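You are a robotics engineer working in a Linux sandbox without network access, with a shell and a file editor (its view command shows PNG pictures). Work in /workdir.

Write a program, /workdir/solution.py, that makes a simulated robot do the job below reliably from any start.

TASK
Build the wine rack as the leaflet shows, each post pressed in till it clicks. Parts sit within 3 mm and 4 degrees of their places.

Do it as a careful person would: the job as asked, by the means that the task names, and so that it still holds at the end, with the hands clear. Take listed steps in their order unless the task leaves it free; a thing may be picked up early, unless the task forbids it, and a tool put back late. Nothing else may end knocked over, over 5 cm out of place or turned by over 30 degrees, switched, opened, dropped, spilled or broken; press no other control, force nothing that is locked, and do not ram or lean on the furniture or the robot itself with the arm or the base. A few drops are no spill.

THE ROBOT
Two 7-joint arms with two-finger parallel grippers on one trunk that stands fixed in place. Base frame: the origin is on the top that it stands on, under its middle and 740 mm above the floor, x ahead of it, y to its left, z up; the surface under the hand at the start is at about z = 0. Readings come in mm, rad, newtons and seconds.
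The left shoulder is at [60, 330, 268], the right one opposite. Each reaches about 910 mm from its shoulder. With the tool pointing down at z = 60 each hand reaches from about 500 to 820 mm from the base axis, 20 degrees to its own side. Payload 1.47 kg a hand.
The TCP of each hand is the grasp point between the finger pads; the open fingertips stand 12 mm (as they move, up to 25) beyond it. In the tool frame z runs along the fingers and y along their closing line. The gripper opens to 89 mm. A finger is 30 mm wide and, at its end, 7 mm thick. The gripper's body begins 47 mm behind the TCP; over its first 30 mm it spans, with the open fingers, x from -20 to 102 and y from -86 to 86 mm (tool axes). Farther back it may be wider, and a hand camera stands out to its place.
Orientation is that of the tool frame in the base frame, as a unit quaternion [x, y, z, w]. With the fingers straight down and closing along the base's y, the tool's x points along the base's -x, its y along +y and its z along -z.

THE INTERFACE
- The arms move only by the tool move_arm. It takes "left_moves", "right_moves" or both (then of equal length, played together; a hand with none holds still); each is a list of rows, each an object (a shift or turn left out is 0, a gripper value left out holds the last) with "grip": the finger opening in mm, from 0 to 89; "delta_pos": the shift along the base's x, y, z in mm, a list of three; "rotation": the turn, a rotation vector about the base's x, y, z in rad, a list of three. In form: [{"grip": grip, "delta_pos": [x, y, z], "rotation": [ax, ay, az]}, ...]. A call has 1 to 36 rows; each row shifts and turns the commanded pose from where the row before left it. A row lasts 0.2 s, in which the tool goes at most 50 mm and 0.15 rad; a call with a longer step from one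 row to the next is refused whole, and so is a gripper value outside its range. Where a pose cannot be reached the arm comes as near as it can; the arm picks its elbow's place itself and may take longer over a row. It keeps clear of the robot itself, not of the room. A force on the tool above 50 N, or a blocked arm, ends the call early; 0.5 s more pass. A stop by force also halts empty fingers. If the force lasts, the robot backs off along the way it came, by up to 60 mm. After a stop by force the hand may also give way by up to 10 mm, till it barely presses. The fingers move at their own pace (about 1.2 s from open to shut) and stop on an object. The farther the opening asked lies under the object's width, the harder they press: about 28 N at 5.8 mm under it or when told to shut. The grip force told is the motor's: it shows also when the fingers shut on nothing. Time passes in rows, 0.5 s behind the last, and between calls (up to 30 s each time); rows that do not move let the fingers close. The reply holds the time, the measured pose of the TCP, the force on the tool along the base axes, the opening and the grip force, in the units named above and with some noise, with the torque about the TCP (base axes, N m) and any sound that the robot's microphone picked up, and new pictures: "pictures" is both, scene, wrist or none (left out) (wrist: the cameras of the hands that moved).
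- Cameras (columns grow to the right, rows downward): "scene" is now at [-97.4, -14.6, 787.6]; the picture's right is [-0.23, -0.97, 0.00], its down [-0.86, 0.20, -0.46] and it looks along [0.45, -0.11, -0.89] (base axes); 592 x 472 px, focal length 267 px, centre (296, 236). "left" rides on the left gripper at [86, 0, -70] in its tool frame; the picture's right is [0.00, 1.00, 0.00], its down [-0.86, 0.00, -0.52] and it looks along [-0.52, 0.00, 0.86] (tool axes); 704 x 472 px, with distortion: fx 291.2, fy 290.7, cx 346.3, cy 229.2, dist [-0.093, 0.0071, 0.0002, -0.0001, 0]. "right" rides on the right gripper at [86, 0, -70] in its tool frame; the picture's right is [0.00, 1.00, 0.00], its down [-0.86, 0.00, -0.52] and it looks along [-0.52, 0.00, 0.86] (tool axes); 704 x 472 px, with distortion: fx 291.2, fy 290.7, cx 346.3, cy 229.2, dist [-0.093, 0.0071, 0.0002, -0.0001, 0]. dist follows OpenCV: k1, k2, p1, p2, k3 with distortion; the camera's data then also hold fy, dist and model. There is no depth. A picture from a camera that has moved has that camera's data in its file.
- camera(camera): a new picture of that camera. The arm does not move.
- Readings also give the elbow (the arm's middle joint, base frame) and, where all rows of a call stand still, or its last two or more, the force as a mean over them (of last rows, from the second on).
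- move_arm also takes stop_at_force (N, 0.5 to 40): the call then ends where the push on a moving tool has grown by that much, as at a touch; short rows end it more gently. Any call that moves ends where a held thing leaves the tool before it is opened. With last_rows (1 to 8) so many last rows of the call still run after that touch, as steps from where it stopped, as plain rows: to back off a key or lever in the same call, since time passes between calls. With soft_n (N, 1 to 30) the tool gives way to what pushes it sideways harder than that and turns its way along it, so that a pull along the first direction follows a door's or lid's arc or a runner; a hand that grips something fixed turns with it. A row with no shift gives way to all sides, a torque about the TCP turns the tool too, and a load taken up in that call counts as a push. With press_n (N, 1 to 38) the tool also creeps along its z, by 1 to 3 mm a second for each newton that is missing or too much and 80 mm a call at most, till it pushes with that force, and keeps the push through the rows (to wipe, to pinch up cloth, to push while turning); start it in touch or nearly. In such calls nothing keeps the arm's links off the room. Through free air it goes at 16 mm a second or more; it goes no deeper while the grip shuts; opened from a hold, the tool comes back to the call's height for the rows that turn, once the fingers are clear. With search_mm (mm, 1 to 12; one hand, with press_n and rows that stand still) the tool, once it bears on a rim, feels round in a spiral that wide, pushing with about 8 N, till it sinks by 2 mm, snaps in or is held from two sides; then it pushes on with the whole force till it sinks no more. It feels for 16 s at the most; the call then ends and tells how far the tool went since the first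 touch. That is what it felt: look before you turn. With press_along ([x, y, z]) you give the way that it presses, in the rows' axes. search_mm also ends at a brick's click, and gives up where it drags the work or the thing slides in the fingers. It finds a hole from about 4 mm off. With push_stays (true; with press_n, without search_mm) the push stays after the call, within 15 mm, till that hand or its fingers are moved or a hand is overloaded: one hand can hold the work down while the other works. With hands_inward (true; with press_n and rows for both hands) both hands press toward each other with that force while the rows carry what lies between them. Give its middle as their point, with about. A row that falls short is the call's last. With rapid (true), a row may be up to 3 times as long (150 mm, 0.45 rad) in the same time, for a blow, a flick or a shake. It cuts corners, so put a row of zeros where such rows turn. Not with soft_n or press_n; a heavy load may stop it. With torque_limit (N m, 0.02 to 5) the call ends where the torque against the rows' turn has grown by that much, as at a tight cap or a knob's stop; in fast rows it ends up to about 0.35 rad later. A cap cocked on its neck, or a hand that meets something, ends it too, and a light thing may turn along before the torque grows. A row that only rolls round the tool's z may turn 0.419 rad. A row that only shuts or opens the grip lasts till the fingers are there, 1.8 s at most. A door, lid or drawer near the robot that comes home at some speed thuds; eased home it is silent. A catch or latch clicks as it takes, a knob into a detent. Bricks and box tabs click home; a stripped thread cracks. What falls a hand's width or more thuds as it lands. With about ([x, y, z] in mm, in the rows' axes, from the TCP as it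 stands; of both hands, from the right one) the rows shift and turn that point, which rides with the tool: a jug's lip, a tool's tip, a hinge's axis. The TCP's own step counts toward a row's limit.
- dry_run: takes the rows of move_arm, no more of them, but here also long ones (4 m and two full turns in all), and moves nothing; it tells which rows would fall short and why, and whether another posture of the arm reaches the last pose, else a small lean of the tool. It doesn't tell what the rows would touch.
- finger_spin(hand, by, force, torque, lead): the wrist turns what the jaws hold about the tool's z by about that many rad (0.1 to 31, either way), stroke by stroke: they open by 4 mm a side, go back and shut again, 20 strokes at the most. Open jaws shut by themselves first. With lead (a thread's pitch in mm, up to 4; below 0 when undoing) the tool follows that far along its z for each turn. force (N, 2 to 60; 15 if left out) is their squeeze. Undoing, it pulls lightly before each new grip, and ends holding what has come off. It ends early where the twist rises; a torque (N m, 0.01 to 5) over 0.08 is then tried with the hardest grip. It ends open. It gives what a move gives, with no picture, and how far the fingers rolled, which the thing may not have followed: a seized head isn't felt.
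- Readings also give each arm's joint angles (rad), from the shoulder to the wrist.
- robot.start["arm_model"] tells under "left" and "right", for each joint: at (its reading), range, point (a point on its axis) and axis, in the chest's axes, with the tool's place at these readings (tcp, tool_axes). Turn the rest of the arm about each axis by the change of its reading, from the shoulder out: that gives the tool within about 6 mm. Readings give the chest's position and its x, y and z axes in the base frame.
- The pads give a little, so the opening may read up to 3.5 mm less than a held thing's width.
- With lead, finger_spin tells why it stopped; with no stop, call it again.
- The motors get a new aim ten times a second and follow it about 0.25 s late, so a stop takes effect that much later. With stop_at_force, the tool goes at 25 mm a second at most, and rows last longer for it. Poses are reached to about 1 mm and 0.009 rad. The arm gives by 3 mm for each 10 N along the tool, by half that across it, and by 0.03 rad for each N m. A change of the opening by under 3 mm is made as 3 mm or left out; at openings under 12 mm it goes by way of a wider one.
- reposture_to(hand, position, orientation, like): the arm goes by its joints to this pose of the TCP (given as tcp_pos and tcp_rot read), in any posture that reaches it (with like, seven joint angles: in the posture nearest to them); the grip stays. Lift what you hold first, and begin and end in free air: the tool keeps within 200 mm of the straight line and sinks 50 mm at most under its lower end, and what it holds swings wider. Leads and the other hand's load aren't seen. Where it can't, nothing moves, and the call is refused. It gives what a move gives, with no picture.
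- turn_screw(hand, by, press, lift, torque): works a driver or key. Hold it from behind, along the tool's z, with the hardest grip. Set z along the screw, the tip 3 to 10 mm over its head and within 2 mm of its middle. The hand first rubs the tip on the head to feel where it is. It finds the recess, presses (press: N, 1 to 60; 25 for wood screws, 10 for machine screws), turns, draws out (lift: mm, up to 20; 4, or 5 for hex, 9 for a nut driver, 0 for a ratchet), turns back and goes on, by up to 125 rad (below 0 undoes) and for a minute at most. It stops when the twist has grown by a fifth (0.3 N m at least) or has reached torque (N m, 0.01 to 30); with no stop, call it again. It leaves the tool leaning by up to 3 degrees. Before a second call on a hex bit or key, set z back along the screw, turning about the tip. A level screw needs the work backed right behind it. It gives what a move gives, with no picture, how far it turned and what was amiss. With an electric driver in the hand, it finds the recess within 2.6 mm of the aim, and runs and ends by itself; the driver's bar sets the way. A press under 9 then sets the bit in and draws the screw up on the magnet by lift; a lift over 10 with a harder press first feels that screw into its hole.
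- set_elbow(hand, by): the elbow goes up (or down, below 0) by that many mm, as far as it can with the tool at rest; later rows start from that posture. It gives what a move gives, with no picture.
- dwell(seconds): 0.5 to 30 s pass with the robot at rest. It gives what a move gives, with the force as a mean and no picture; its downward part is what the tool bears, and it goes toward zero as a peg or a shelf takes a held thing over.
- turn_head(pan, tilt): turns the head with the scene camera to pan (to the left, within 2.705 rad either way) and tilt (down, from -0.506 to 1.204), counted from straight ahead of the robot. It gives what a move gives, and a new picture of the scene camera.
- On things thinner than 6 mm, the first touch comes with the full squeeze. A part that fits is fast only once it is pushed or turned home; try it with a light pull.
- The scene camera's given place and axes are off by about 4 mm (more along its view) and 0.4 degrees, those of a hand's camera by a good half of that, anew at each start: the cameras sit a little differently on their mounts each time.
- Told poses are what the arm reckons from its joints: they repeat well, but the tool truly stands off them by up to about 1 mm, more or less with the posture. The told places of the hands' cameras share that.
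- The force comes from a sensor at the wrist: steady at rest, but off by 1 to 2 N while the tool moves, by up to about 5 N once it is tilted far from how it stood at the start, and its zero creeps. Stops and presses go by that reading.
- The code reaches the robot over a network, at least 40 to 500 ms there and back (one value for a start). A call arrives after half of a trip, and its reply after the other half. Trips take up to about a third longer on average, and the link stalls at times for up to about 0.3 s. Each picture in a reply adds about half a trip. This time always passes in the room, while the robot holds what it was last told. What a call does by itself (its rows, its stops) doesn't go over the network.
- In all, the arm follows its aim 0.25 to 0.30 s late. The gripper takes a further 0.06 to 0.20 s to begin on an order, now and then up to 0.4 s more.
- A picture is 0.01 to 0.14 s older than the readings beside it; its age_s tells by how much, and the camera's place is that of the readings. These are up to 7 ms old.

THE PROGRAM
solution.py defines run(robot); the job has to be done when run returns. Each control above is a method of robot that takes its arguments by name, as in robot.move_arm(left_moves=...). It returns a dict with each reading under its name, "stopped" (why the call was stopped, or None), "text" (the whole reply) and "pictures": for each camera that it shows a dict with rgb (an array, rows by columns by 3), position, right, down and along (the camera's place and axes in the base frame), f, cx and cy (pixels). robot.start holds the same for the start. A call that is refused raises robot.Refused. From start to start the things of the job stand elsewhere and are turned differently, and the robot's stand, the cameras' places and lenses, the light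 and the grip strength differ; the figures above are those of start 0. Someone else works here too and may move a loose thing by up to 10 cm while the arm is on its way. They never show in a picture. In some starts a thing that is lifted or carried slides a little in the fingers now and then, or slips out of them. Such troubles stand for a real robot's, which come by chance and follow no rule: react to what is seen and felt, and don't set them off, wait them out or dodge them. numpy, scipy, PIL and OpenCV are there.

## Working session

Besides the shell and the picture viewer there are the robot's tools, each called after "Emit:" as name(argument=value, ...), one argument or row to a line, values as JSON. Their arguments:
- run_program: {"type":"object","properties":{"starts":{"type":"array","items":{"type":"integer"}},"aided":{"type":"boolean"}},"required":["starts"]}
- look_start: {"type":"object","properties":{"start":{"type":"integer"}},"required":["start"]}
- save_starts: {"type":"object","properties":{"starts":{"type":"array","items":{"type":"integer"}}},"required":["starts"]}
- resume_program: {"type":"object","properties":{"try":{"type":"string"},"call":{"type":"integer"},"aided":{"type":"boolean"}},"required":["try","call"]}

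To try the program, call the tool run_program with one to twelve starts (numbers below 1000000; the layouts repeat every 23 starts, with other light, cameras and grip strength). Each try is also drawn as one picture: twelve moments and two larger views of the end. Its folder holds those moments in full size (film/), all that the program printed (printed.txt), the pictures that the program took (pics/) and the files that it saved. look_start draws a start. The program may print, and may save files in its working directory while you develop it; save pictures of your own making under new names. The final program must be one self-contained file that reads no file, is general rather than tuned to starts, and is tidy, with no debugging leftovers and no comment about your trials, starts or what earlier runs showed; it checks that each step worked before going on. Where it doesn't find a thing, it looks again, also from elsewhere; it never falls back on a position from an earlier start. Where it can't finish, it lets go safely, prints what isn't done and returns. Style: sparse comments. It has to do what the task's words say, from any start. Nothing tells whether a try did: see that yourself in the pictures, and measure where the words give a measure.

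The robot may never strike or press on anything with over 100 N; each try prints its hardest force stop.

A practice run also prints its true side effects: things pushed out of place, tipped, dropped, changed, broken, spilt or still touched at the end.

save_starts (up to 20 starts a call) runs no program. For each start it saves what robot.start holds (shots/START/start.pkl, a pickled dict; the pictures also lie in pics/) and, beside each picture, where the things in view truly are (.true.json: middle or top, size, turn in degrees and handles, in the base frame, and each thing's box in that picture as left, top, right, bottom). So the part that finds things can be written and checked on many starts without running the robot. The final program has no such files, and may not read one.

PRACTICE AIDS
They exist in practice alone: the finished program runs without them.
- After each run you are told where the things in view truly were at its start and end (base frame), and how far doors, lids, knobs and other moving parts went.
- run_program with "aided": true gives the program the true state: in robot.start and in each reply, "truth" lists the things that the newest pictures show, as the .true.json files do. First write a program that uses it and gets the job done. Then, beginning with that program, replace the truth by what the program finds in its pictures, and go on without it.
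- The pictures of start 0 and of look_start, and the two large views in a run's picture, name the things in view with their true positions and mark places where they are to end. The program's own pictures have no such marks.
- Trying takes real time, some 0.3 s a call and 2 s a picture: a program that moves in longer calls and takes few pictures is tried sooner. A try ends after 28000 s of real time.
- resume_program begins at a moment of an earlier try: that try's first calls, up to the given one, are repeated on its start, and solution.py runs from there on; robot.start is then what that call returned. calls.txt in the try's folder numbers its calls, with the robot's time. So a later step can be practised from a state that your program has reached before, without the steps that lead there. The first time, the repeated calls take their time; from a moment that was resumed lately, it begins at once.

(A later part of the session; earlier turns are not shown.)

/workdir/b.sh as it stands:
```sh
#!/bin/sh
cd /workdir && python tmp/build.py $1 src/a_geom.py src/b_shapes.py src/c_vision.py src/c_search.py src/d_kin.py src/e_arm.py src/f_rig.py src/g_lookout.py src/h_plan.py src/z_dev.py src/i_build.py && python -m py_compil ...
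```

View /workdir/tmp/m.png

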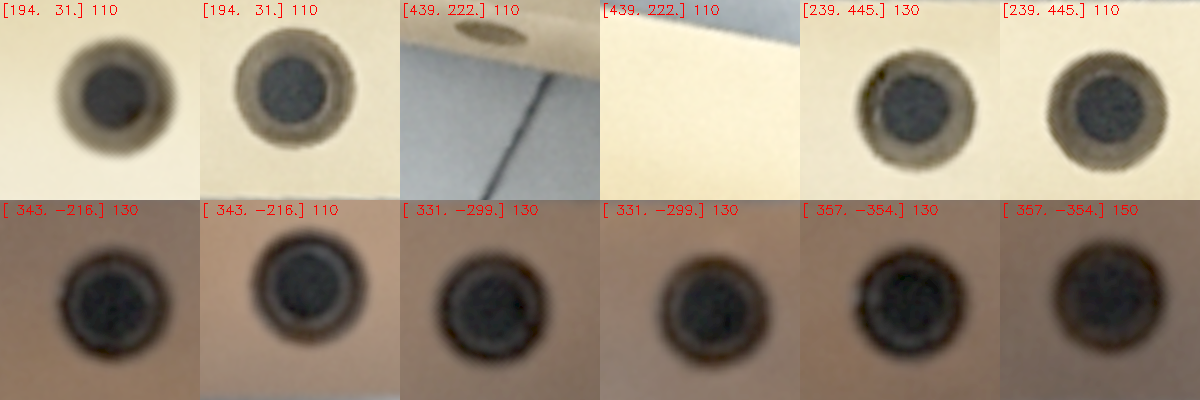

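```bash
cd /workdir; ./b.sh; wc -l src/*.py solution.py
```

```text
2014 solution.py
    76 src/a_geom.py
   215 src/b_shapes.py
   172 src/c_search.py
   325 src/c_vision.py
   113 src/d_kin.py
   237 src/e_arm.py
   139 src/f_rig.py
   196 src/g_lookout.py
   175 src/h_plan.py
   348 src/i_build.py
    29 src/z_dev.py
  2014 solution.py
  4039 total
```

```bash
cd /workdir; cat src/i_build.py
```

```text
from h_plan import *  # DEV


# ---------------------------------------------------------------- building

FEET = {"post": [[0, 0, -POST_BODY / 2]], "top bar": [[-PEG_Y, 0, -2], [PEG_Y, 0, -2]],
        **{kind: [[-PEG_X, 0, -RAIL_HEIGHT / 2], [PEG_X, 0, -RAIL_HEIGHT / 2]] for kind in RAILS}}
HELD_FAST, HELD_LOOSELY = ([0.7, 0.4, 0.15], [0.002, 0.002, 0.003]), ([5, 0.4, 5], [0.006, 0.12, 0.006])
SETTLED = stiffness([1, 1, 0.05], [5e-4, 5e-4, 0.01])


def leaflet_steps():
    """Each part's kind and its pose on the base, in the order of building."""
    steps = []
    for tier in range(3):
        floor = 4 + tier * TIER
        steps += [(kind, frame([0, s * PEG_Y, floor + RAIL_HEIGHT / 2])) for s, kind in zip(SIGNS, RAILS)]
        if tier < 2:
            steps += [("post", frame([e * PEG_X, s * PEG_Y, floor + RAIL_HEIGHT + POST_BODY / 2])) for s in SIGNS for e in SIGNS]
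    return steps + [("top bar", frame([e * PEG_X, 0, floor + RAIL_HEIGHT + 2]) @ turn(EZ, np.pi / 2)) for e in SIGNS]


def seated(kind, pose, seat):
    """Whether a part in this pose stands upright with its feet in their seats."""
    feet, seats = apply(pose, FEET[kind]), apply(seat, FEET[kind])
    off = min(feet - seats, feet[::-1] - seats, key=np.linalg.norm)
    return np.linalg.norm(off[:, :2], axis=1).max() < 4 and off[:, 2].max() < 5 and pose[2, 2] > math.cos(0.07)


class Builder(Planner):
    def __init__(self, robot):
        super().__init__(robot)
        self.steps = [("base", np.eye(4))] + leaflet_steps()

    def bearers(self, number):
        """For each foot of a step's part: where it belongs on the base, and the step that put in what bears it."""
        kind, place = self.steps[number]
        return [(foot, next(k for k in reversed(range(number)) if
                            (np.abs(apply(inverse(self.steps[k][1]), foot))[:2] < SHAPES[self.steps[k][0]].half[:2]).all()))
                for foot in apply(place, FEET[kind])]

    def seat(self, number):
        """Where a step's part comes to rest, given how the parts under it stand."""
        base, (kind, place) = self.rack[0].pose, self.steps[number]
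        feet = np.array([apply(base, foot) for foot, _ in self.bearers(number)])
        found = np.array([apply(self.rack[k].pose @ inverse(self.steps[k][1]), foot) for foot, k in self.bearers(number)])
        angle = angle_about(EZ, feet[-1] - feet[0], found[-1] - found[0]) if len(feet) > 1 else 0.0
        share = 0.5 if kind in RAILS else 1.0  # a rail has play, so it is drawn toward its proper place
        return twisted(base @ place, share * np.r_[(found - feet).mean(0)[:2], 0, angle * EZ])

    def pick(self, part, hold):
        arm = hold.arm
        self.park(self.other(arm))
        self.grip(arm, hold.opening)
        self.travel(arm, hold.posture)
        grasp, out, start = inverse(part.pose) @ hold.tool, way_out(hold.tool), part.pose
        above = max(highest(part.solids).max() + 10 - lowest(placed(hold.tool, gripper_solids(hold.opening))).min(), 20)
        for height in (HOVER, above):
            self.reach(arm, shifted(part.pose @ grasp, height * out), within=4)
            self.check_surroundings(part, self.look(arm))
            if np.linalg.norm(part.position - start[:3, 3]) > 25:
                raise Setback(f"the {part.kind} has moved")
        tool = part.pose @ grasp
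        if elbow_room(tool[None], closing_hand(hold.grasp.width, hold.opening), self.obstacles(arm, [part]))[0] < 1:
            raise Setback(f"there is no room for the fingers at the {part.kind}")
        if gap_between(arm.aim, shifted(tool, above * out))[0] > 1.5:
            self.reach(arm, shifted(tool, above * out))
        if self.move(arm, tool, 10, stop_at_force=6):
            self.lose(part)
            raise Setback(f"the fingers met something at the {part.kind}")
        if gap_between(arm.pose, tool)[0] > 1.5:
            self.reach(arm, tool)
        self.close_on(arm, part, hold, tool)
        self.move(arm, shifted(tool, 20 * out), 8)
        self.move(arm, shifted(tool, HOVER * out), 25)
        self.see_in_hand(arm, self.look(arm))

    def close_on(self, arm, part, hold, tool):
        self.grip(arm, 0)
        if not -4 < arm.opening - hold.grasp.width < 3:
            self.grip(arm, hold.opening)
            if not self.other(arm).held:
                self.lose(part)
            raise Setback(f"the fingers missed the {part.kind}")
        shift, spin = step_between(np.eye(4), inverse(tool) @ arm.pose)
        arm.take(part, hold.grasp._replace(pose=hold.grasp.pose @ frame(shift * [1, 0, 1]) @ turn(EY, spin[1])))

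    def check_surroundings(self, part, view):
        for other in self.loose():
            close = clearance(other.solids[None], placed(view.tool, span((-40, 40), (-50, 50), (0, 140))[None]), 60)[0] < 60
            if (other is part or close) and not self.confirm(other, [view]):
                self.lose(other)
                raise Setback(f"a {other.kind} is not where it was")

    def see_in_hand(self, arm, view):
        """Finds how the held part sits in the fingers, in case it has slid."""
        part, screens, axes = arm.held, self.screens(arm.held), view.tool[:3, :3]

        def fitted(start, freedom, reach):
            return Fit(part.shape, view.tool @ start @ inverse(arm.grasp.pose), [view], screens, stiffness(*freedom, axes), reach)

        fast = fitted(np.eye(4), HELD_FAST, (2.0, 1.2, 0.8))
        fits = [fitted(np.eye(4), HELD_LOOSELY, (5.0, 3.0, 1.5, 0.8))]
        if max(fast.support, fits[0].support) < 0.7:
            fits += [fitted(frame([x, 0, z]) @ turn(EY, angle), HELD_LOOSELY, (6.0, 3.0, 1.5, 0.8))
                     for x in (0, -10, 10) for z in (-9, 0, 9) for angle in (0, -0.12, 0.12, -0.3, 0.3)]
        slid = max(fits, key=lambda fit: fit.support)
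        report("    in hand", show(inverse(view.tool) @ fast.pose @ arm.grasp.pose), fast.support, show(inverse(view.tool) @ slid.pose @ arm.grasp.pose), slid.support, slid.seen)  # DEV
        if slid.support > max(fast.support + 0.08, 0.4):
            report("    SLID")  # DEV
            arm.take(part, arm.grasp._replace(pose=inverse(slid.pose) @ view.tool))
        else:
            arm.take(part, arm.grasp, inverse(view.tool) @ fast.pose)

    def hand_over(self, giver, seat):
        part, taker = giver.held, self.other(giver)
        meeting = self.plan_meeting(giver, part, giver.grasp, seat)
        if not meeting:
            raise Setback(f"the {part.kind} can't be passed to the other hand")
        give, take = meeting
        self.travel(giver, give.posture)
        self.reach(giver, give.tool, within=4)
        self.see_in_hand(giver, self.look(giver))
        self.grip(taker, take.opening)
        self.travel(taker, take.posture)
        tool = part.pose @ take.grasp.pose
        self.reach(taker, tool @ frame(-50 * EZ), within=2)
        if self.move(taker, tool, 10, stop_at_force=6):
            raise Setback("the hands met")
        self.close_on(taker, part, take, tool)
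        giver.held = None
        self.grip(giver, give.opening)
        self.move(giver, giver.aim @ frame(-70 * EZ), 20)
        self.park(giver)
        self.see_in_hand(taker, self.look(taker))

    def take_aim(self, arm, number):
        """Looks at the held part and at what is to bear it."""
        view = self.look(arm)
        self.see_in_hand(arm, view)
        if not self.follow_rack([view]):
            self.rack_in_doubt = True
            raise Setback("the rack is not where it was")
        for k in {k for _, k in self.bearers(number)} - {0}:
            bearer = self.rack[k]
            fit = Fit(bearer.shape, bearer.pose, [view], self.screens(bearer), SETTLED, (2.0, 1.0))
            report("    bearer", k, fit.pose[:3, 3] - bearer.position, fit.support, fit.seen)  # DEV
            if fit.seen > 25 and fit.support > LIKELY:
                bearer.pose = fit.pose

    def put_in(self, hold, number):
        """Lowers the held part into its seat and lets go."""
        arm, part = hold.arm, hold.arm.held
        twist = inverse(self.seat(number)) @ hold.tool @ inverse(arm.grasp.pose)

        def tool(height):
            return shifted(self.seat(number) @ twist @ inverse(arm.in_hand), height * EZ)

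        def height():
            return arm.pose[2, 3] - tool(0)[2, 3]

        def note(word):  # DEV
            report("    " + word, show(inverse(tool(0)) @ arm.pose), arm.force, self.sounds, self.text[:1] if "since" in str(self.text) else "")  # DEV

        self.travel(arm, hold.posture)
        for above in (60, PEG_LENGTH + 9):
            self.reach(arm, tool(above), within=4)
            self.take_aim(arm, number)
        self.reach(arm, tool(PEG_LENGTH + 3))
        self.move(arm, tool(-14), 3, stop_at_force=12)
        note("down")  # DEV
        if height() > 3.5:
            self.rows(arm, [{}] * 3, press_n=14, search_mm=3, press_along=[0, 0, -1])
            note("search")  # DEV
        if height() > 6:
            arm.shun(hold.posture)
            raise Setback(f"the {part.kind} didn't go in")
        if part.kind not in RAILS:
            self.bear_down(arm, (20, 26))
            note("pressed")  # DEV
        part.pose = self.seat(number)
        self.let_go(arm, hold.opening)

    def bear_down(self, arm, forces):
        """Pushes straight down from a touch, with each of these forces in turn till something clicks."""
        touch, asked = arm.pose, 0.0
        for force in forces:
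            if "snap" not in self.sounds:
                asked += force - (arm.force[2] if asked else 0)
                self.move(arm, twisted(touch, arm.give(-asked * EZ)), 2)
                report("      bear", force, asked, np.concatenate(step_between(touch, arm.pose)), arm.force, self.sounds)  # DEV
        if asked:
            self.move(arm, arm.pose, 10)

    def let_go(self, arm, opening):
        arm.held = None
        self.grip(arm, opening)
        self.move(arm, shifted(arm.pose, 90 * way_out(arm.pose)), 30)

    def set_down(self, arm):
        """Puts what the hand holds on a free spot of the table."""
        part, (low, high) = arm.held, self.table[:, 1]
        axes = [frame(spot, rot) for spot in lattice(np.arange(220, 520, 45), np.arange(low + 140, high - 140, 45), [0])
                for rot in attitudes(8, (0, 90) if part.kind == "post" else (0,))]
        poses = np.array([pose for axis in axes for pose in resting_poses(part.kind, axis)])
        poses = poses[(poses @ arm.grasp.pose)[:, 2, 2] < -0.4]
        room = clearance(placed(poses, part.shape.solids), np.concatenate([self.solids(), self.scenery]), 60)
        merit = room - np.linalg.norm(poses[:, :3, 3] - part.position, axis=1) / 30
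        holds = (self.hold(arm, part.kind, pose, arm.grasp) for pose in poses[np.argsort(-merit)[:min(60, (room > 8).sum())]])
        hold = next(filter(None, holds), None)
        if not hold:
            raise Setback(f"there is no place to put the {part.kind} down")
        self.travel(arm, hold.posture)
        self.reach(arm, shifted(hold.tool, 15 * EZ), within=3)
        self.move(arm, shifted(hold.tool, -20 * EZ), 3, stop_at_force=4)
        part.prior = LOOSE
        self.let_go(arm, hold.opening)

    def press_on(self, part, foot):
        """Presses with shut fingertips on the top of the part, over one of its feet."""
        spot = frame([foot[0], foot[1], part.shape.half[2]])
        for pitch in (0, 0.25, -0.25):
            grasp = Grasp(turn(EY, pitch) @ DOWNWARD @ frame(-fingertip(0) * EZ), 0, 0)
            holds = [self.hold(arm, "post", part.pose @ spot, grasp, [part]) for arm in self.arms]
            hold = min(filter(None, holds), key=lambda hold: hold.cost + 5 * hold.arm.is_parked(), default=None)
            if hold:
                break
        else:
            raise Setback(f"the top of the {part.kind} is out of reach")
        arm = hold.arm
        self.park(self.other(arm))
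        self.travel(arm, hold.posture)
        self.grip(arm, 0)
        self.reach(arm, shifted(hold.tool, 18 * EZ))
        touched = self.move(arm, shifted(hold.tool, -10 * EZ), 3, stop_at_force=4)
        report("    thumb", show(inverse(hold.tool) @ arm.pose), arm.force, self.sounds)  # DEV
        if touched:
            self.bear_down(arm, (26, 34, 39, 43))
        self.move(arm, shifted(hold.tool, 70 * EZ), 30)
        self.grip(arm, 44)

    def sits(self, part, number):
        """Looks whether the part is in its seat, from more sides if one look leaves a doubt."""
        views = [self.look(min(self.arms, key=Arm.is_parked))]
        for last in (False, True):
            self.follow_rack(views)
            seat, screens = self.seat(number), self.screens(part)
            snug = Fit(part.shape, seat, views, screens, SETTLED, (2.0, 1.0))
            free = Fit(part.shape, seat, views, screens, stiffness(4, 0.05))
            report("    sits", show(inverse(self.rack[0].pose @ self.steps[number][1]) @ free.pose), free.support, snug.support, free.seen)  # DEV
            if snug.support > max(free.support - 0.05, CERTAIN) or free.support > CERTAIN and seated(part.kind, free.pose, seat):
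                part.pose = snug.pose
                return True
            views += [] if last else self.views_round(seat[:3, 3])
        return False

    def fetch(self, kind, seat):
        choice = self.plan_fetch(kind, seat)
        if not choice:
            raise Setback(f"no {kind} can be reached")
        part, hold = choice
        report("  pick", hold.arm.name, show(part.pose), "grasp", show(hold.grasp.pose @ DOWNWARD), hold.opening, hold.cost)  # DEV
        self.grudges[part, hold.arm, id(hold.grasp)] += 1.5
        self.grudges[part, hold.arm] += 0.5
        self.sounds = []
        self.pick(part, hold)
        return hold.arm

    def bring(self, number):
        """Gets a part of the step's kind into its seat, going on with the one in hand if there is one."""
        kind = self.steps[number][0]
        arm = self.busy_arm() or self.fetch(kind, self.seat(number))
        part, hold = arm.held, self.seat_hold(arm, kind, self.seat(number), arm.grasp)
        if not hold:
            self.hand_over(arm, self.seat(number))
            arm = self.other(arm)
            hold = self.seat_hold(arm, kind, self.seat(number), arm.grasp)
        if not hold:
            raise Setback(f"the {kind} can't be seated as it is held")
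        self.park(self.other(arm))
        self.put_in(hold, number)
        if not self.sits(part, number):
            self.lose(part)
            raise Setback(f"the {kind} doesn't sit")
        return part

    def add(self, number):
        kind = self.steps[number][0]
        self.search()
        if not self.rack:
            raise Setback("the base is not to be seen")
        there = [part for part in self.loose() if part.kind == kind and seated(kind, part.pose, self.seat(number))]
        part = there[0] if there else self.bring(number)
        if kind == "top bar":
            for foot in FEET[kind]:
                self.sounds = []
                self.press_on(part, foot)
        for _ in range(2):
            if kind == "post" and "snap" not in self.sounds:
                self.press_on(part, FEET[kind][0])
        if kind == "post" and "snap" not in self.sounds:
            print(f"Not done: the post of step {number} stands in its hole but did not click.")
        self.rack.append(part)

    def withdraw(self):
        for arm in self.arms:
            if arm.pose[2, 3] < 340:
                self.move(arm, shifted(arm.pose, min(80, 380 - arm.pose[2, 3]) * way_out(arm.pose)), 25)

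    def persist(self, action, *arguments, attempts=8):
        """Tries an action till it works; a part that keeps failing is put down to be taken afresh."""
        for attempt in range(attempts):
            try:
                if attempt:
                    self.withdraw()
                if attempt in (3, 6) and self.busy_arm():
                    self.set_down(self.busy_arm())
                action(*arguments)
                return None
            except (Setback, self.robot.Refused) as setback:
                report("SETBACK", setback)  # DEV
                trouble = setback
        return trouble

    def clear_away(self):
        for arm in self.arms:
            if arm.held:
                self.set_down(arm)
        for arm in sorted(self.arms, key=Arm.is_parked):
            self.park(arm)

    def build(self):
        trouble = self.persist(self.survey, attempts=3)
        while not trouble and len(self.rack) < len(self.steps):
            report("STEP", len(self.rack), self.steps[len(self.rack)][0], "call", CALLS[0])  # DEV
            trouble = self.persist(self.add, max(len(self.rack), 1))
        if trouble:
            left = collections.Counter(kind for kind, _ in self.steps[max(len(self.rack), 1):])
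            print(f"Not done, as {trouble}. Still to be put in:", ", ".join(f"{n} x {kind}" for kind, n in left.items()))
            self.withdraw()
        if self.persist(self.clear_away, attempts=3):
            print("Not done: the hands could not be taken back to their rest.")
        elif not trouble:
            print("The wine rack is built.")


def run(robot):
    Builder(robot).build()
```

```bash
cd /workdir; cat src/g_lookout.py src/h_plan.py
```

```text
from f_rig import *  # DEV


# ---------------------------------------------------------------- keeping track of the parts

STOCK = {"base": 1, "holder": 2, "neck rail": 3, "bottle rail": 3, "top bar": 2, "post": 8}
STATIONS = [(330, 150, -90, 0.3), (240, 110, 180, 0.3), (470, 200, 180, 0.45),
            (430, 540, -150, 0.45), (300, 660, -90, 0.4), (130, 600, 180, 0.35)]
MORE_STATIONS = [(420, 60, 0, 0.3), (400, 340, 90, 0.3), (250, 560, 0, 0.3), (0, 620, -90, 0.3), (130, 130, -135, 0.2)]
LIKELY, CERTAIN = 0.5, 0.65


def camera_at(eye, yaw, lean):
    pose = tool_down(eye, yaw, lean)
    return shifted(pose, -pose[:3, :3] @ [86, 0, -70])


def learn_whites(views):
    for lens in {view.lens for view in views}:
        colours = np.concatenate([view.table_colours() for view in views if view.lens is lens])
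        for tolerance in (0.15, 0.05, 0.02):
            tone = tones(colours, np.median(colours, 0))
            colours = colours[(np.abs(tone[:, 1:]) < tolerance).all(1)]
        lens.white = np.median(colours, 0)


def stocked_holder(pose, views):
    """A holder and its posts, the way round in which the views show them."""
    ways = [[Part("holder", way)] + [Part("post", way @ frame([x, 0, 42])) for x in HOLDER_SOCKETS]
            for way in (pose, pose @ frame([0, 56, 0]) @ turn(EZ, np.pi))]
    return max(ways, key=lambda parts: sum(tint(post.shape, post.pose, views, NO_SOLIDS) for post in parts[1:]))


class Lookout(Rig):
    def __init__(self, robot):
        super().__init__(robot)
        self.rack, self.rack_in_doubt, self.table = [], False, ANYWHERE

    def loose(self):
        taken = self.rack + [arm.held for arm in self.arms]
        return [part for part in self.parts if part not in taken and part.kind != "holder"]

    def missing(self):
        return [kind for kind, count in STOCK.items() for _ in range(count - sum(p.kind == kind for p in self.parts))]

    def screens(self, *parts):
        """What may hide these parts from a camera."""
        return np.concatenate([NO_SOLIDS] + [grown(part.solids, -0.5) for part in self.parts if part not in parts])

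    def tour(self, stations):
        views = []
        for arm in (arm for arm in self.arms if not arm.held):
            self.park(self.other(arm))
            self.grip(arm, 89)
            for x, y, yaw, lean in stations:
                for height in (400, 520):
                    if self.go_to(arm, [camera_at([x, arm.side * y, height], arm.side * math.radians(yaw), lean)]):
                        views.append(self.look(arm))
                        break
        return views

    def views_round(self, spot):
        views = []
        for arm in sorted(self.arms, key=lambda arm: -arm.side * spot[1]):
            if arm.held or len(views) > 2:
                continue
            self.park(self.other(arm))
            self.grip(arm, 89)
            for bearing in np.arange(4) * np.pi / 2:
                poses = [camera_at([spot[0] - reach * math.cos(yaw), spot[1] - reach * math.sin(yaw), height], yaw, lean)
                         for yaw in bearing + np.array([-0.4, 0, 0.4])
                         for reach, height, lean in ((140, 340, -0.1), (120, 470, 0.1))]
                if self.go_to(arm, poses):
                    views.append(self.look(arm))
        return views

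    def survey(self):
        for arm in self.arms:
            self.move(arm, tool_down([min(arm.pose[0, 3], 400), arm.pose[1, 3], 330], 0))
        self.take_stock(self.tour(STATIONS))
        self.search()

    def take_stock(self, views):
        learn_whites(views)
        ground = Cloud(views, [-150, -950, 0], [950, 950, 0])
        self.table = find_table(ground)
        leaflet = find_leaflet(ground, self.table, self.random)
        self.scenery = np.concatenate([leaflet, span((self.table[1, 0], 1500), (-1500, 1500), (0, 330))[None]])
        cloud = Cloud(views, [*self.table[0], 10], [*self.table[1], 25], leaflet, self.table)
        self.parts, axes = [], {}
        for kind in self.missing()[:-STOCK["post"]]:
            axis = locate(kind, cloud, self.random)
            if axis is None:
                continue
            fit, _ = identify(kind, axis, views, self.screens())
            if kind == "holder":
                self.parts += stocked_holder(fit.pose, views)
            else:
                self.parts.append(Part(kind, fit.pose, fit.prior))
                axes[self.parts[-1]] = axis
        calibrate(self.parts, views, self.screens)
        for part in list(self.parts):
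            if part in axes:
                fit, score = identify(part.kind, axes[part], views, self.screens(part))
            else:
                near = best_views(views, part.pose, self.screens(part))
                fit = Fit(part.shape, part.pose, near, self.screens(part))
                score = credit(part.shape, fit, near, self.screens(part))
            part.pose, part.prior = fit.pose, fit.prior
            part.score = score  # DEV
            if score < CERTAIN and part.kind != "holder":
                self.lose(part)
        calibrate(self.parts, views, self.screens)
        self.rack = [part for part in self.parts if part.kind == "base"]

    def search(self):
        """Looks for what is missing: where it was last known to be, then all over the table."""
        if self.rack_in_doubt:
            self.search_round(self.rack[0].position)
        while self.missing() and self.clues:
            self.search_round(self.clues.pop(0))
        self.clues = []
        if self.missing():
            self.review(self.tour(STATIONS + MORE_STATIONS), *self.table, 85)

    def search_round(self, spot):
        low, high = np.maximum(spot[:2] - 240, self.table[0]), np.minimum(spot[:2] + 240, self.table[1])
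        self.review(self.views_round(spot), low, high, 80 + max([30] + [part.position[2] for part in self.rack]))

    def review(self, views, low, high, top):
        """Checks the known parts between two corners, and takes in what else lies there."""
        if not views:
            return
        if self.rack:
            self.rack_in_doubt = not (self.follow_rack(best_views(views, self.rack[0].pose, NO_SOLIDS)) or self.find_rack(views))
        for part in self.loose():
            if (part.position[:2] > low).all() and (part.position[:2] < high).all() and not self.confirm(part, views):
                self.lose(part)
        known = np.concatenate([self.solids(), self.scenery[:-1]])
        cloud = Cloud(views, [*low, 5], [*high, top], known, self.table)
        for kind in self.missing():
            for _ in range(4):
                axis = locate(kind, cloud, self.random, leaning=True)
                if axis is None:
                    break
                fit, score = identify(kind, axis, views, self.screens(), leaning=True)
                part = Part(kind, fit.pose, fit.prior)
                if score > LIKELY and clearance(part.solids[None], self.solids())[0] > -6:
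                    self.parts.append(part)
                    self.rack = [part] if kind == "base" else self.rack
                    break

    def confirm(self, part, views):
        """Refines a loose part's pose; False if the views ought to show it and don't."""
        screens = self.screens(part)
        views = best_views(views, part.pose, screens)
        fit = Fit(part.shape, part.pose, views, screens, part.prior)
        if fit.seen < 40:
            return True
        if fit.support < 0.75:
            fit = fit_sliding(part.shape, part.pose, views, screens, part.prior)
        score = credit(part.shape, fit, views, screens)
        report("    confirm", part.kind, show(fit.pose), fit.pose[:3, 3] - part.position, fit.support, score, fit.seen)  # DEV
        if score > LIKELY:
            shift, spin = step_between(part.pose, fit.pose)
            roll = part.pose[:3, 2] * (part.pose[:3, 2] @ spin) * (part.kind == "post")
            part.pose = twisted(part.pose, np.r_[shift, spin - roll])
        return score > LIKELY

    def follow_rack(self, views, start=None):
        """Moves what is built, as one piece, to where the views show it; False if they don't."""
        origin = self.rack[0].pose
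        poses = [inverse(origin) @ part.pose for part in self.rack]
        shape = joined([part.shape for part in self.rack], poses)
        fit = Fit(shape, origin if start is None else start, views, self.screens(*self.rack), ON_TABLE, (4.0, 2.0, 1.0))
        if fit.support < CERTAIN:
            wider = Fit(shape, origin if start is None else start, views, self.screens(*self.rack), ON_TABLE, (14.0, *WIDE_REACH))
            fit = max(fit, wider, key=lambda fit: fit.support)
        report("    rack", fit.pose[:3, 3] - origin[:3, 3], np.degrees(heading(inverse(origin) @ fit.pose)), fit.support, fit.seen)  # DEV
        if fit.seen < 40:
            return start is None
        if fit.support > LIKELY:
            for part, pose in zip(self.rack, poses):
                part.pose = fit.pose @ pose
        return fit.support > LIKELY

    def find_rack(self, views):
        """Finds the rack again after it was shifted."""
        origin = self.rack[0].pose
        cloud = Cloud(views, [*(origin[:2, 3] - 280), 15], [*(origin[:2, 3] + 280), 15], NO_SOLIDS, self.table)
        axis = locate("base", cloud, self.random)
        if axis is None:
            return False
        way = resting_poses("base", axis)[0]
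        way = way if way[:3, 0] @ origin[:3, 0] > 0 else way @ turn(EZ, np.pi)
        return any(self.follow_rack(views, way @ frame([x, y, 0])) for x in (0, -18, 18) for y in (0, -18, 18))
from g_lookout import *  # DEV


# ---------------------------------------------------------------- choosing parts, hands and grasps

HOVER = 110.0
DOWNWARD = turn(EY, np.pi)
Grasp = collections.namedtuple("Grasp", "pose width cost")
Hold = collections.namedtuple("Hold", "arm grasp tool opening posture cost")


@functools.cache
def symmetries(kind):
    count = 12 if kind == "post" else 2
    return np.array([turn(EZ, 2 * np.pi * k / count) for k in range(count)])


@functools.cache
def grasps(kind):
    """Tool poses in the part's frame, but for its symmetries, the handiest first."""
    found = []
    if kind == "post":
        for (height, extra), pitch in itertools.product(((20, 0), (8, 1), (-20, 2)), range(-180, 180, 15)):
            for back in (0, 19) if 25 < abs(pitch) < 155 else (0,):
                pose = frame(height * EZ) @ turn(EY, math.radians(pitch)) @ DOWNWARD @ frame(-back * EZ)
                found.append(Grasp(pose, WIDTH, extra + abs(pitch) / 9 + (pitch > 0) / 4 + back / 40))
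    else:
        height, middle = (18.0, 7) if kind == "top bar" else (RAIL_HEIGHT, 0)
        alongs = (0, 25, -25, 45, -45) if kind == "top bar" else (0, 25, -25, 55, -55, 90, -90)
        for along, roll, pitch in itertools.product(alongs, range(4), (0, 15, -15, 30, -30, 45, -45, 60, -60)):
            width, depth = (height, WIDTH) if roll % 2 else (WIDTH, height)
            for short in (-3, 6, 11) if kind == "top bar" else (6, 13):
                angle = math.radians(pitch)
                centre = depth / 2 - short - 25 * math.cos(angle) - 15 * abs(math.sin(angle))
                pose = (frame([along, 0, middle]) @ turn(EX, roll * np.pi / 2) @ frame(-centre * EZ)
                        @ turn(EY, angle) @ DOWNWARD)
                found.append(Grasp(pose, width, (along / 40) ** 2 + abs(pitch) / 15 + short / 8 + 0.5))
    own = SHAPES[kind].solids
    return sorted((grasp for grasp in found if clearance(placed(grasp.pose, gripper_solids(grasp.width + 3))[None], own)[0] > 0.5),
                  key=lambda grasp: grasp.cost)


def way_out(tool):
    """Upward as far as that goes without a finger crossing the part."""
    return unit(EZ - tool[..., :3, 1] * tool[..., 2, 1, None])


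def closing_hand(width, opening):
    return np.concatenate([gripper_solids(opening), gripper_solids(width)[:6]])


def elbow_room(tools, hand, obstacles):
    """The least gap round the hand on its way down to each of these poses."""
    room, out = np.full(len(tools), 10.0), way_out(tools)
    for height in (0, 25, 55, HOVER):
        open_ = room > 0
        moved = tools[open_]
        moved[:, :3, 3] += height * out[open_]
        room[open_] = np.minimum(room[open_], clearance(placed(moved, hand), obstacles, 10))
    return room


class Planner(Lookout):
    def __init__(self, robot):
        super().__init__(robot)
        self.grudges = collections.Counter()

    def hold(self, arm, kind, pose, grasp, without=(), tilt=0.65):
        """The cheapest way for this hand to be at this grasp of a part in this pose, if there is one."""
        tools = pose @ symmetries(kind) @ grasp.pose
        tools = tools[(tools[:, 2, 2] < 0.1) & (np.abs(tools[:, 2, 1]) < tilt)]
        if not len(tools):
            return None
        obstacles = self.obstacles(arm, without, parked=True)
        costs, openings = np.full(len(tools), np.inf), np.zeros(len(tools))
        for spare in (22, 13, 7):
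            todo = costs > (22 - spare) / 10
            room = elbow_room(tools[todo], closing_hand(grasp.width, grasp.width + spare), obstacles)
            cost = np.full(len(tools), np.inf)
            cost[todo] = np.where(room > 2.5, (10 - room) / 6 + (22 - spare) / 10, np.inf)
            openings[cost < costs], costs = grasp.width + spare, np.minimum(cost, costs)
        holds = []
        for tool, opening, cost in zip(tools, openings, costs):
            if np.isfinite(cost):
                path = [shifted(tool, height * way_out(tool)) for height in np.linspace(HOVER, 0, 4)]
                posture, effort = arm.stance(path, gripper_solids(opening), obstacles)
                if posture is not None:
                    holds.append(Hold(arm, grasp, tool, opening, posture, cost + effort))
        return min(holds, key=lambda hold: hold.cost, default=None)

    def seat_hold(self, arm, kind, seat, grasp, without=()):
        return self.hold(arm, kind, seat, grasp, without, tilt=0.12)

    def preference(self, part, arm, seat):
        """Parts that hem in a rail come first, and so does one that lies where the next is to go."""
        rails = [rail.solids for rail in self.loose() if rail.kind in RAILS and rail is not part]
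        hems = 70 - clearance(part.solids[None], np.concatenate([NO_SOLIDS, *rails]), 70)[0]
        in_the_way = np.linalg.norm(part.position - seat[:3, 3]) < 60
        return self.grudges[part, arm] - hems / 15 - 20 * in_the_way + 1.5 * (not self.other(arm).is_parked())

    def plan_fetch(self, kind, seat):
        """A part and a hold on it from which it can be seated, directly or by way of the other hand."""
        parts = [part for part in self.loose() if part.kind == kind]
        liking = {(part, arm): self.preference(part, arm, seat) for part in parts for arm in self.arms}
        best, least = None, np.inf
        for grasp, arm in itertools.product(grasps(kind), self.arms):
            takers = [part for part in parts if grasp.cost + liking[part, arm] + 3 < least]
            put = takers and self.seat_hold(arm, kind, seat, grasp, parts)
            for part in takers if put else ():
                cost = grasp.cost + liking[part, arm] + put.cost + self.grudges[part, arm, id(grasp)]
                take = cost + 1.5 < least and self.hold(arm, kind, part.pose, grasp, [part])
                if take and cost + take.cost < least:
                    best, least = (part, take), cost + take.cost
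        return best or self.plan_relay(kind, seat, parts, liking)

    def plan_relay(self, kind, seat, parts, liking):
        takes = []
        for grasp in grasps(kind):
            off_middle = abs(grasp.pose[:3, 3] @ (EZ if kind == "post" else EX))
            for part, arm in liking if off_middle > 15 and len(takes) < 12 else ():
                take = self.hold(arm, kind, part.pose, grasp, [part])
                if take:
                    takes.append((take.cost + grasp.cost / 2 + liking[part, arm] + self.grudges[part, arm, id(grasp)], part, take))
        for _, part, take in sorted(takes, key=lambda option: option[0]):
            if self.plan_meeting(take.arm, part, take.grasp, seat):
                return part, take
        return None

    def plan_meeting(self, giver, part, given, seat):
        """Holds in mid-air for both hands, the taker's being one from which the part can be seated."""
        taker, kind, tries = self.other(giver), part.kind, 0
        giving = np.concatenate([placed(given.pose @ frame(-back * EZ), closing_hand(given.width, given.width + 22))
                                 for back in (0, 30)])
        for grasp in grasps(kind):
            poses = symmetries(kind) @ grasp.pose
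            hand = closing_hand(grasp.width, grasp.width + 22)
            room = np.min([clearance(placed(poses @ frame(-back * EZ), hand), giving, 12) for back in (0, 30, 70)], 0)
            if room.max() < 6 or not self.seat_hold(taker, kind, seat, grasp, [part]):
                continue
            for pose in poses[room >= 6][np.argsort(-room[room >= 6])[:3]]:
                meeting = self.meeting_place(giver, part, given, Grasp(pose, grasp.width, grasp.cost))
                if meeting:
                    return meeting
            tries += 1
            if tries > 5:
                break
        return None

    def meeting_place(self, giver, part, given, taken):
        arms, both = (giver, self.other(giver)), (given, taken)
        turns = Rotation.random(600, random_state=self.random).as_matrix()
        fit = sum((turns @ grasp.pose[:3, 2]) @ [0.2, -arm.side, -0.5] for arm, grasp in zip(arms, both))
        spots = lattice([280, 380, 470], np.arange(-280, 281, 70), [200, 290, 400])
        near_rack = np.maximum(330 - np.linalg.norm((spots - self.rack[0].position)[:, :2], axis=1), 0)
        spot_costs = near_rack / 60 + spots[:, 2] / 150 + np.abs(spots[:, 1]) / 250
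        options = sorted((spot_cost - 2 * fit[k], tuple(spot), k) for spot, spot_cost in zip(spots, spot_costs)
                         for k in np.argsort(-fit)[:10])
        obstacles = [np.concatenate([self.obstacles(arm, [part], parked=True), slab_below(FLOOR + 30)]) for arm in arms]
        meetings = []
        for cost, spot, k in options[:300]:
            pose, holds = frame(spot, turns[k]), []
            for arm, grasp, around in zip(arms, both, obstacles):
                path = pose @ grasp.pose @ np.array([frame(-back * EZ) for back in (70, 35, 0)])
                hand = gripper_solids(grasp.width + 22)
                if clearance(np.concatenate([placed(path, hand), placed(np.array([pose] * 3), part.shape.solids)], 1), around).min() < 25:
                    break
                posture, effort = arm.stance(path, hand, around)
                if posture is None:
                    break
                holds.append(Hold(arm, grasp, path[-1], grasp.width + 22, posture, effort))
            if len(holds) == 2 and clearance(giver.solids(holds[0].posture)[None, :12], arms[1].solids(holds[1].posture))[0] >= 30:
                meetings.append((cost + holds[0].cost + holds[1].cost, holds))
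            if len(meetings) == 8:
                break
        return min(meetings, key=lambda meeting: meeting[0])[1] if meetings else None
```

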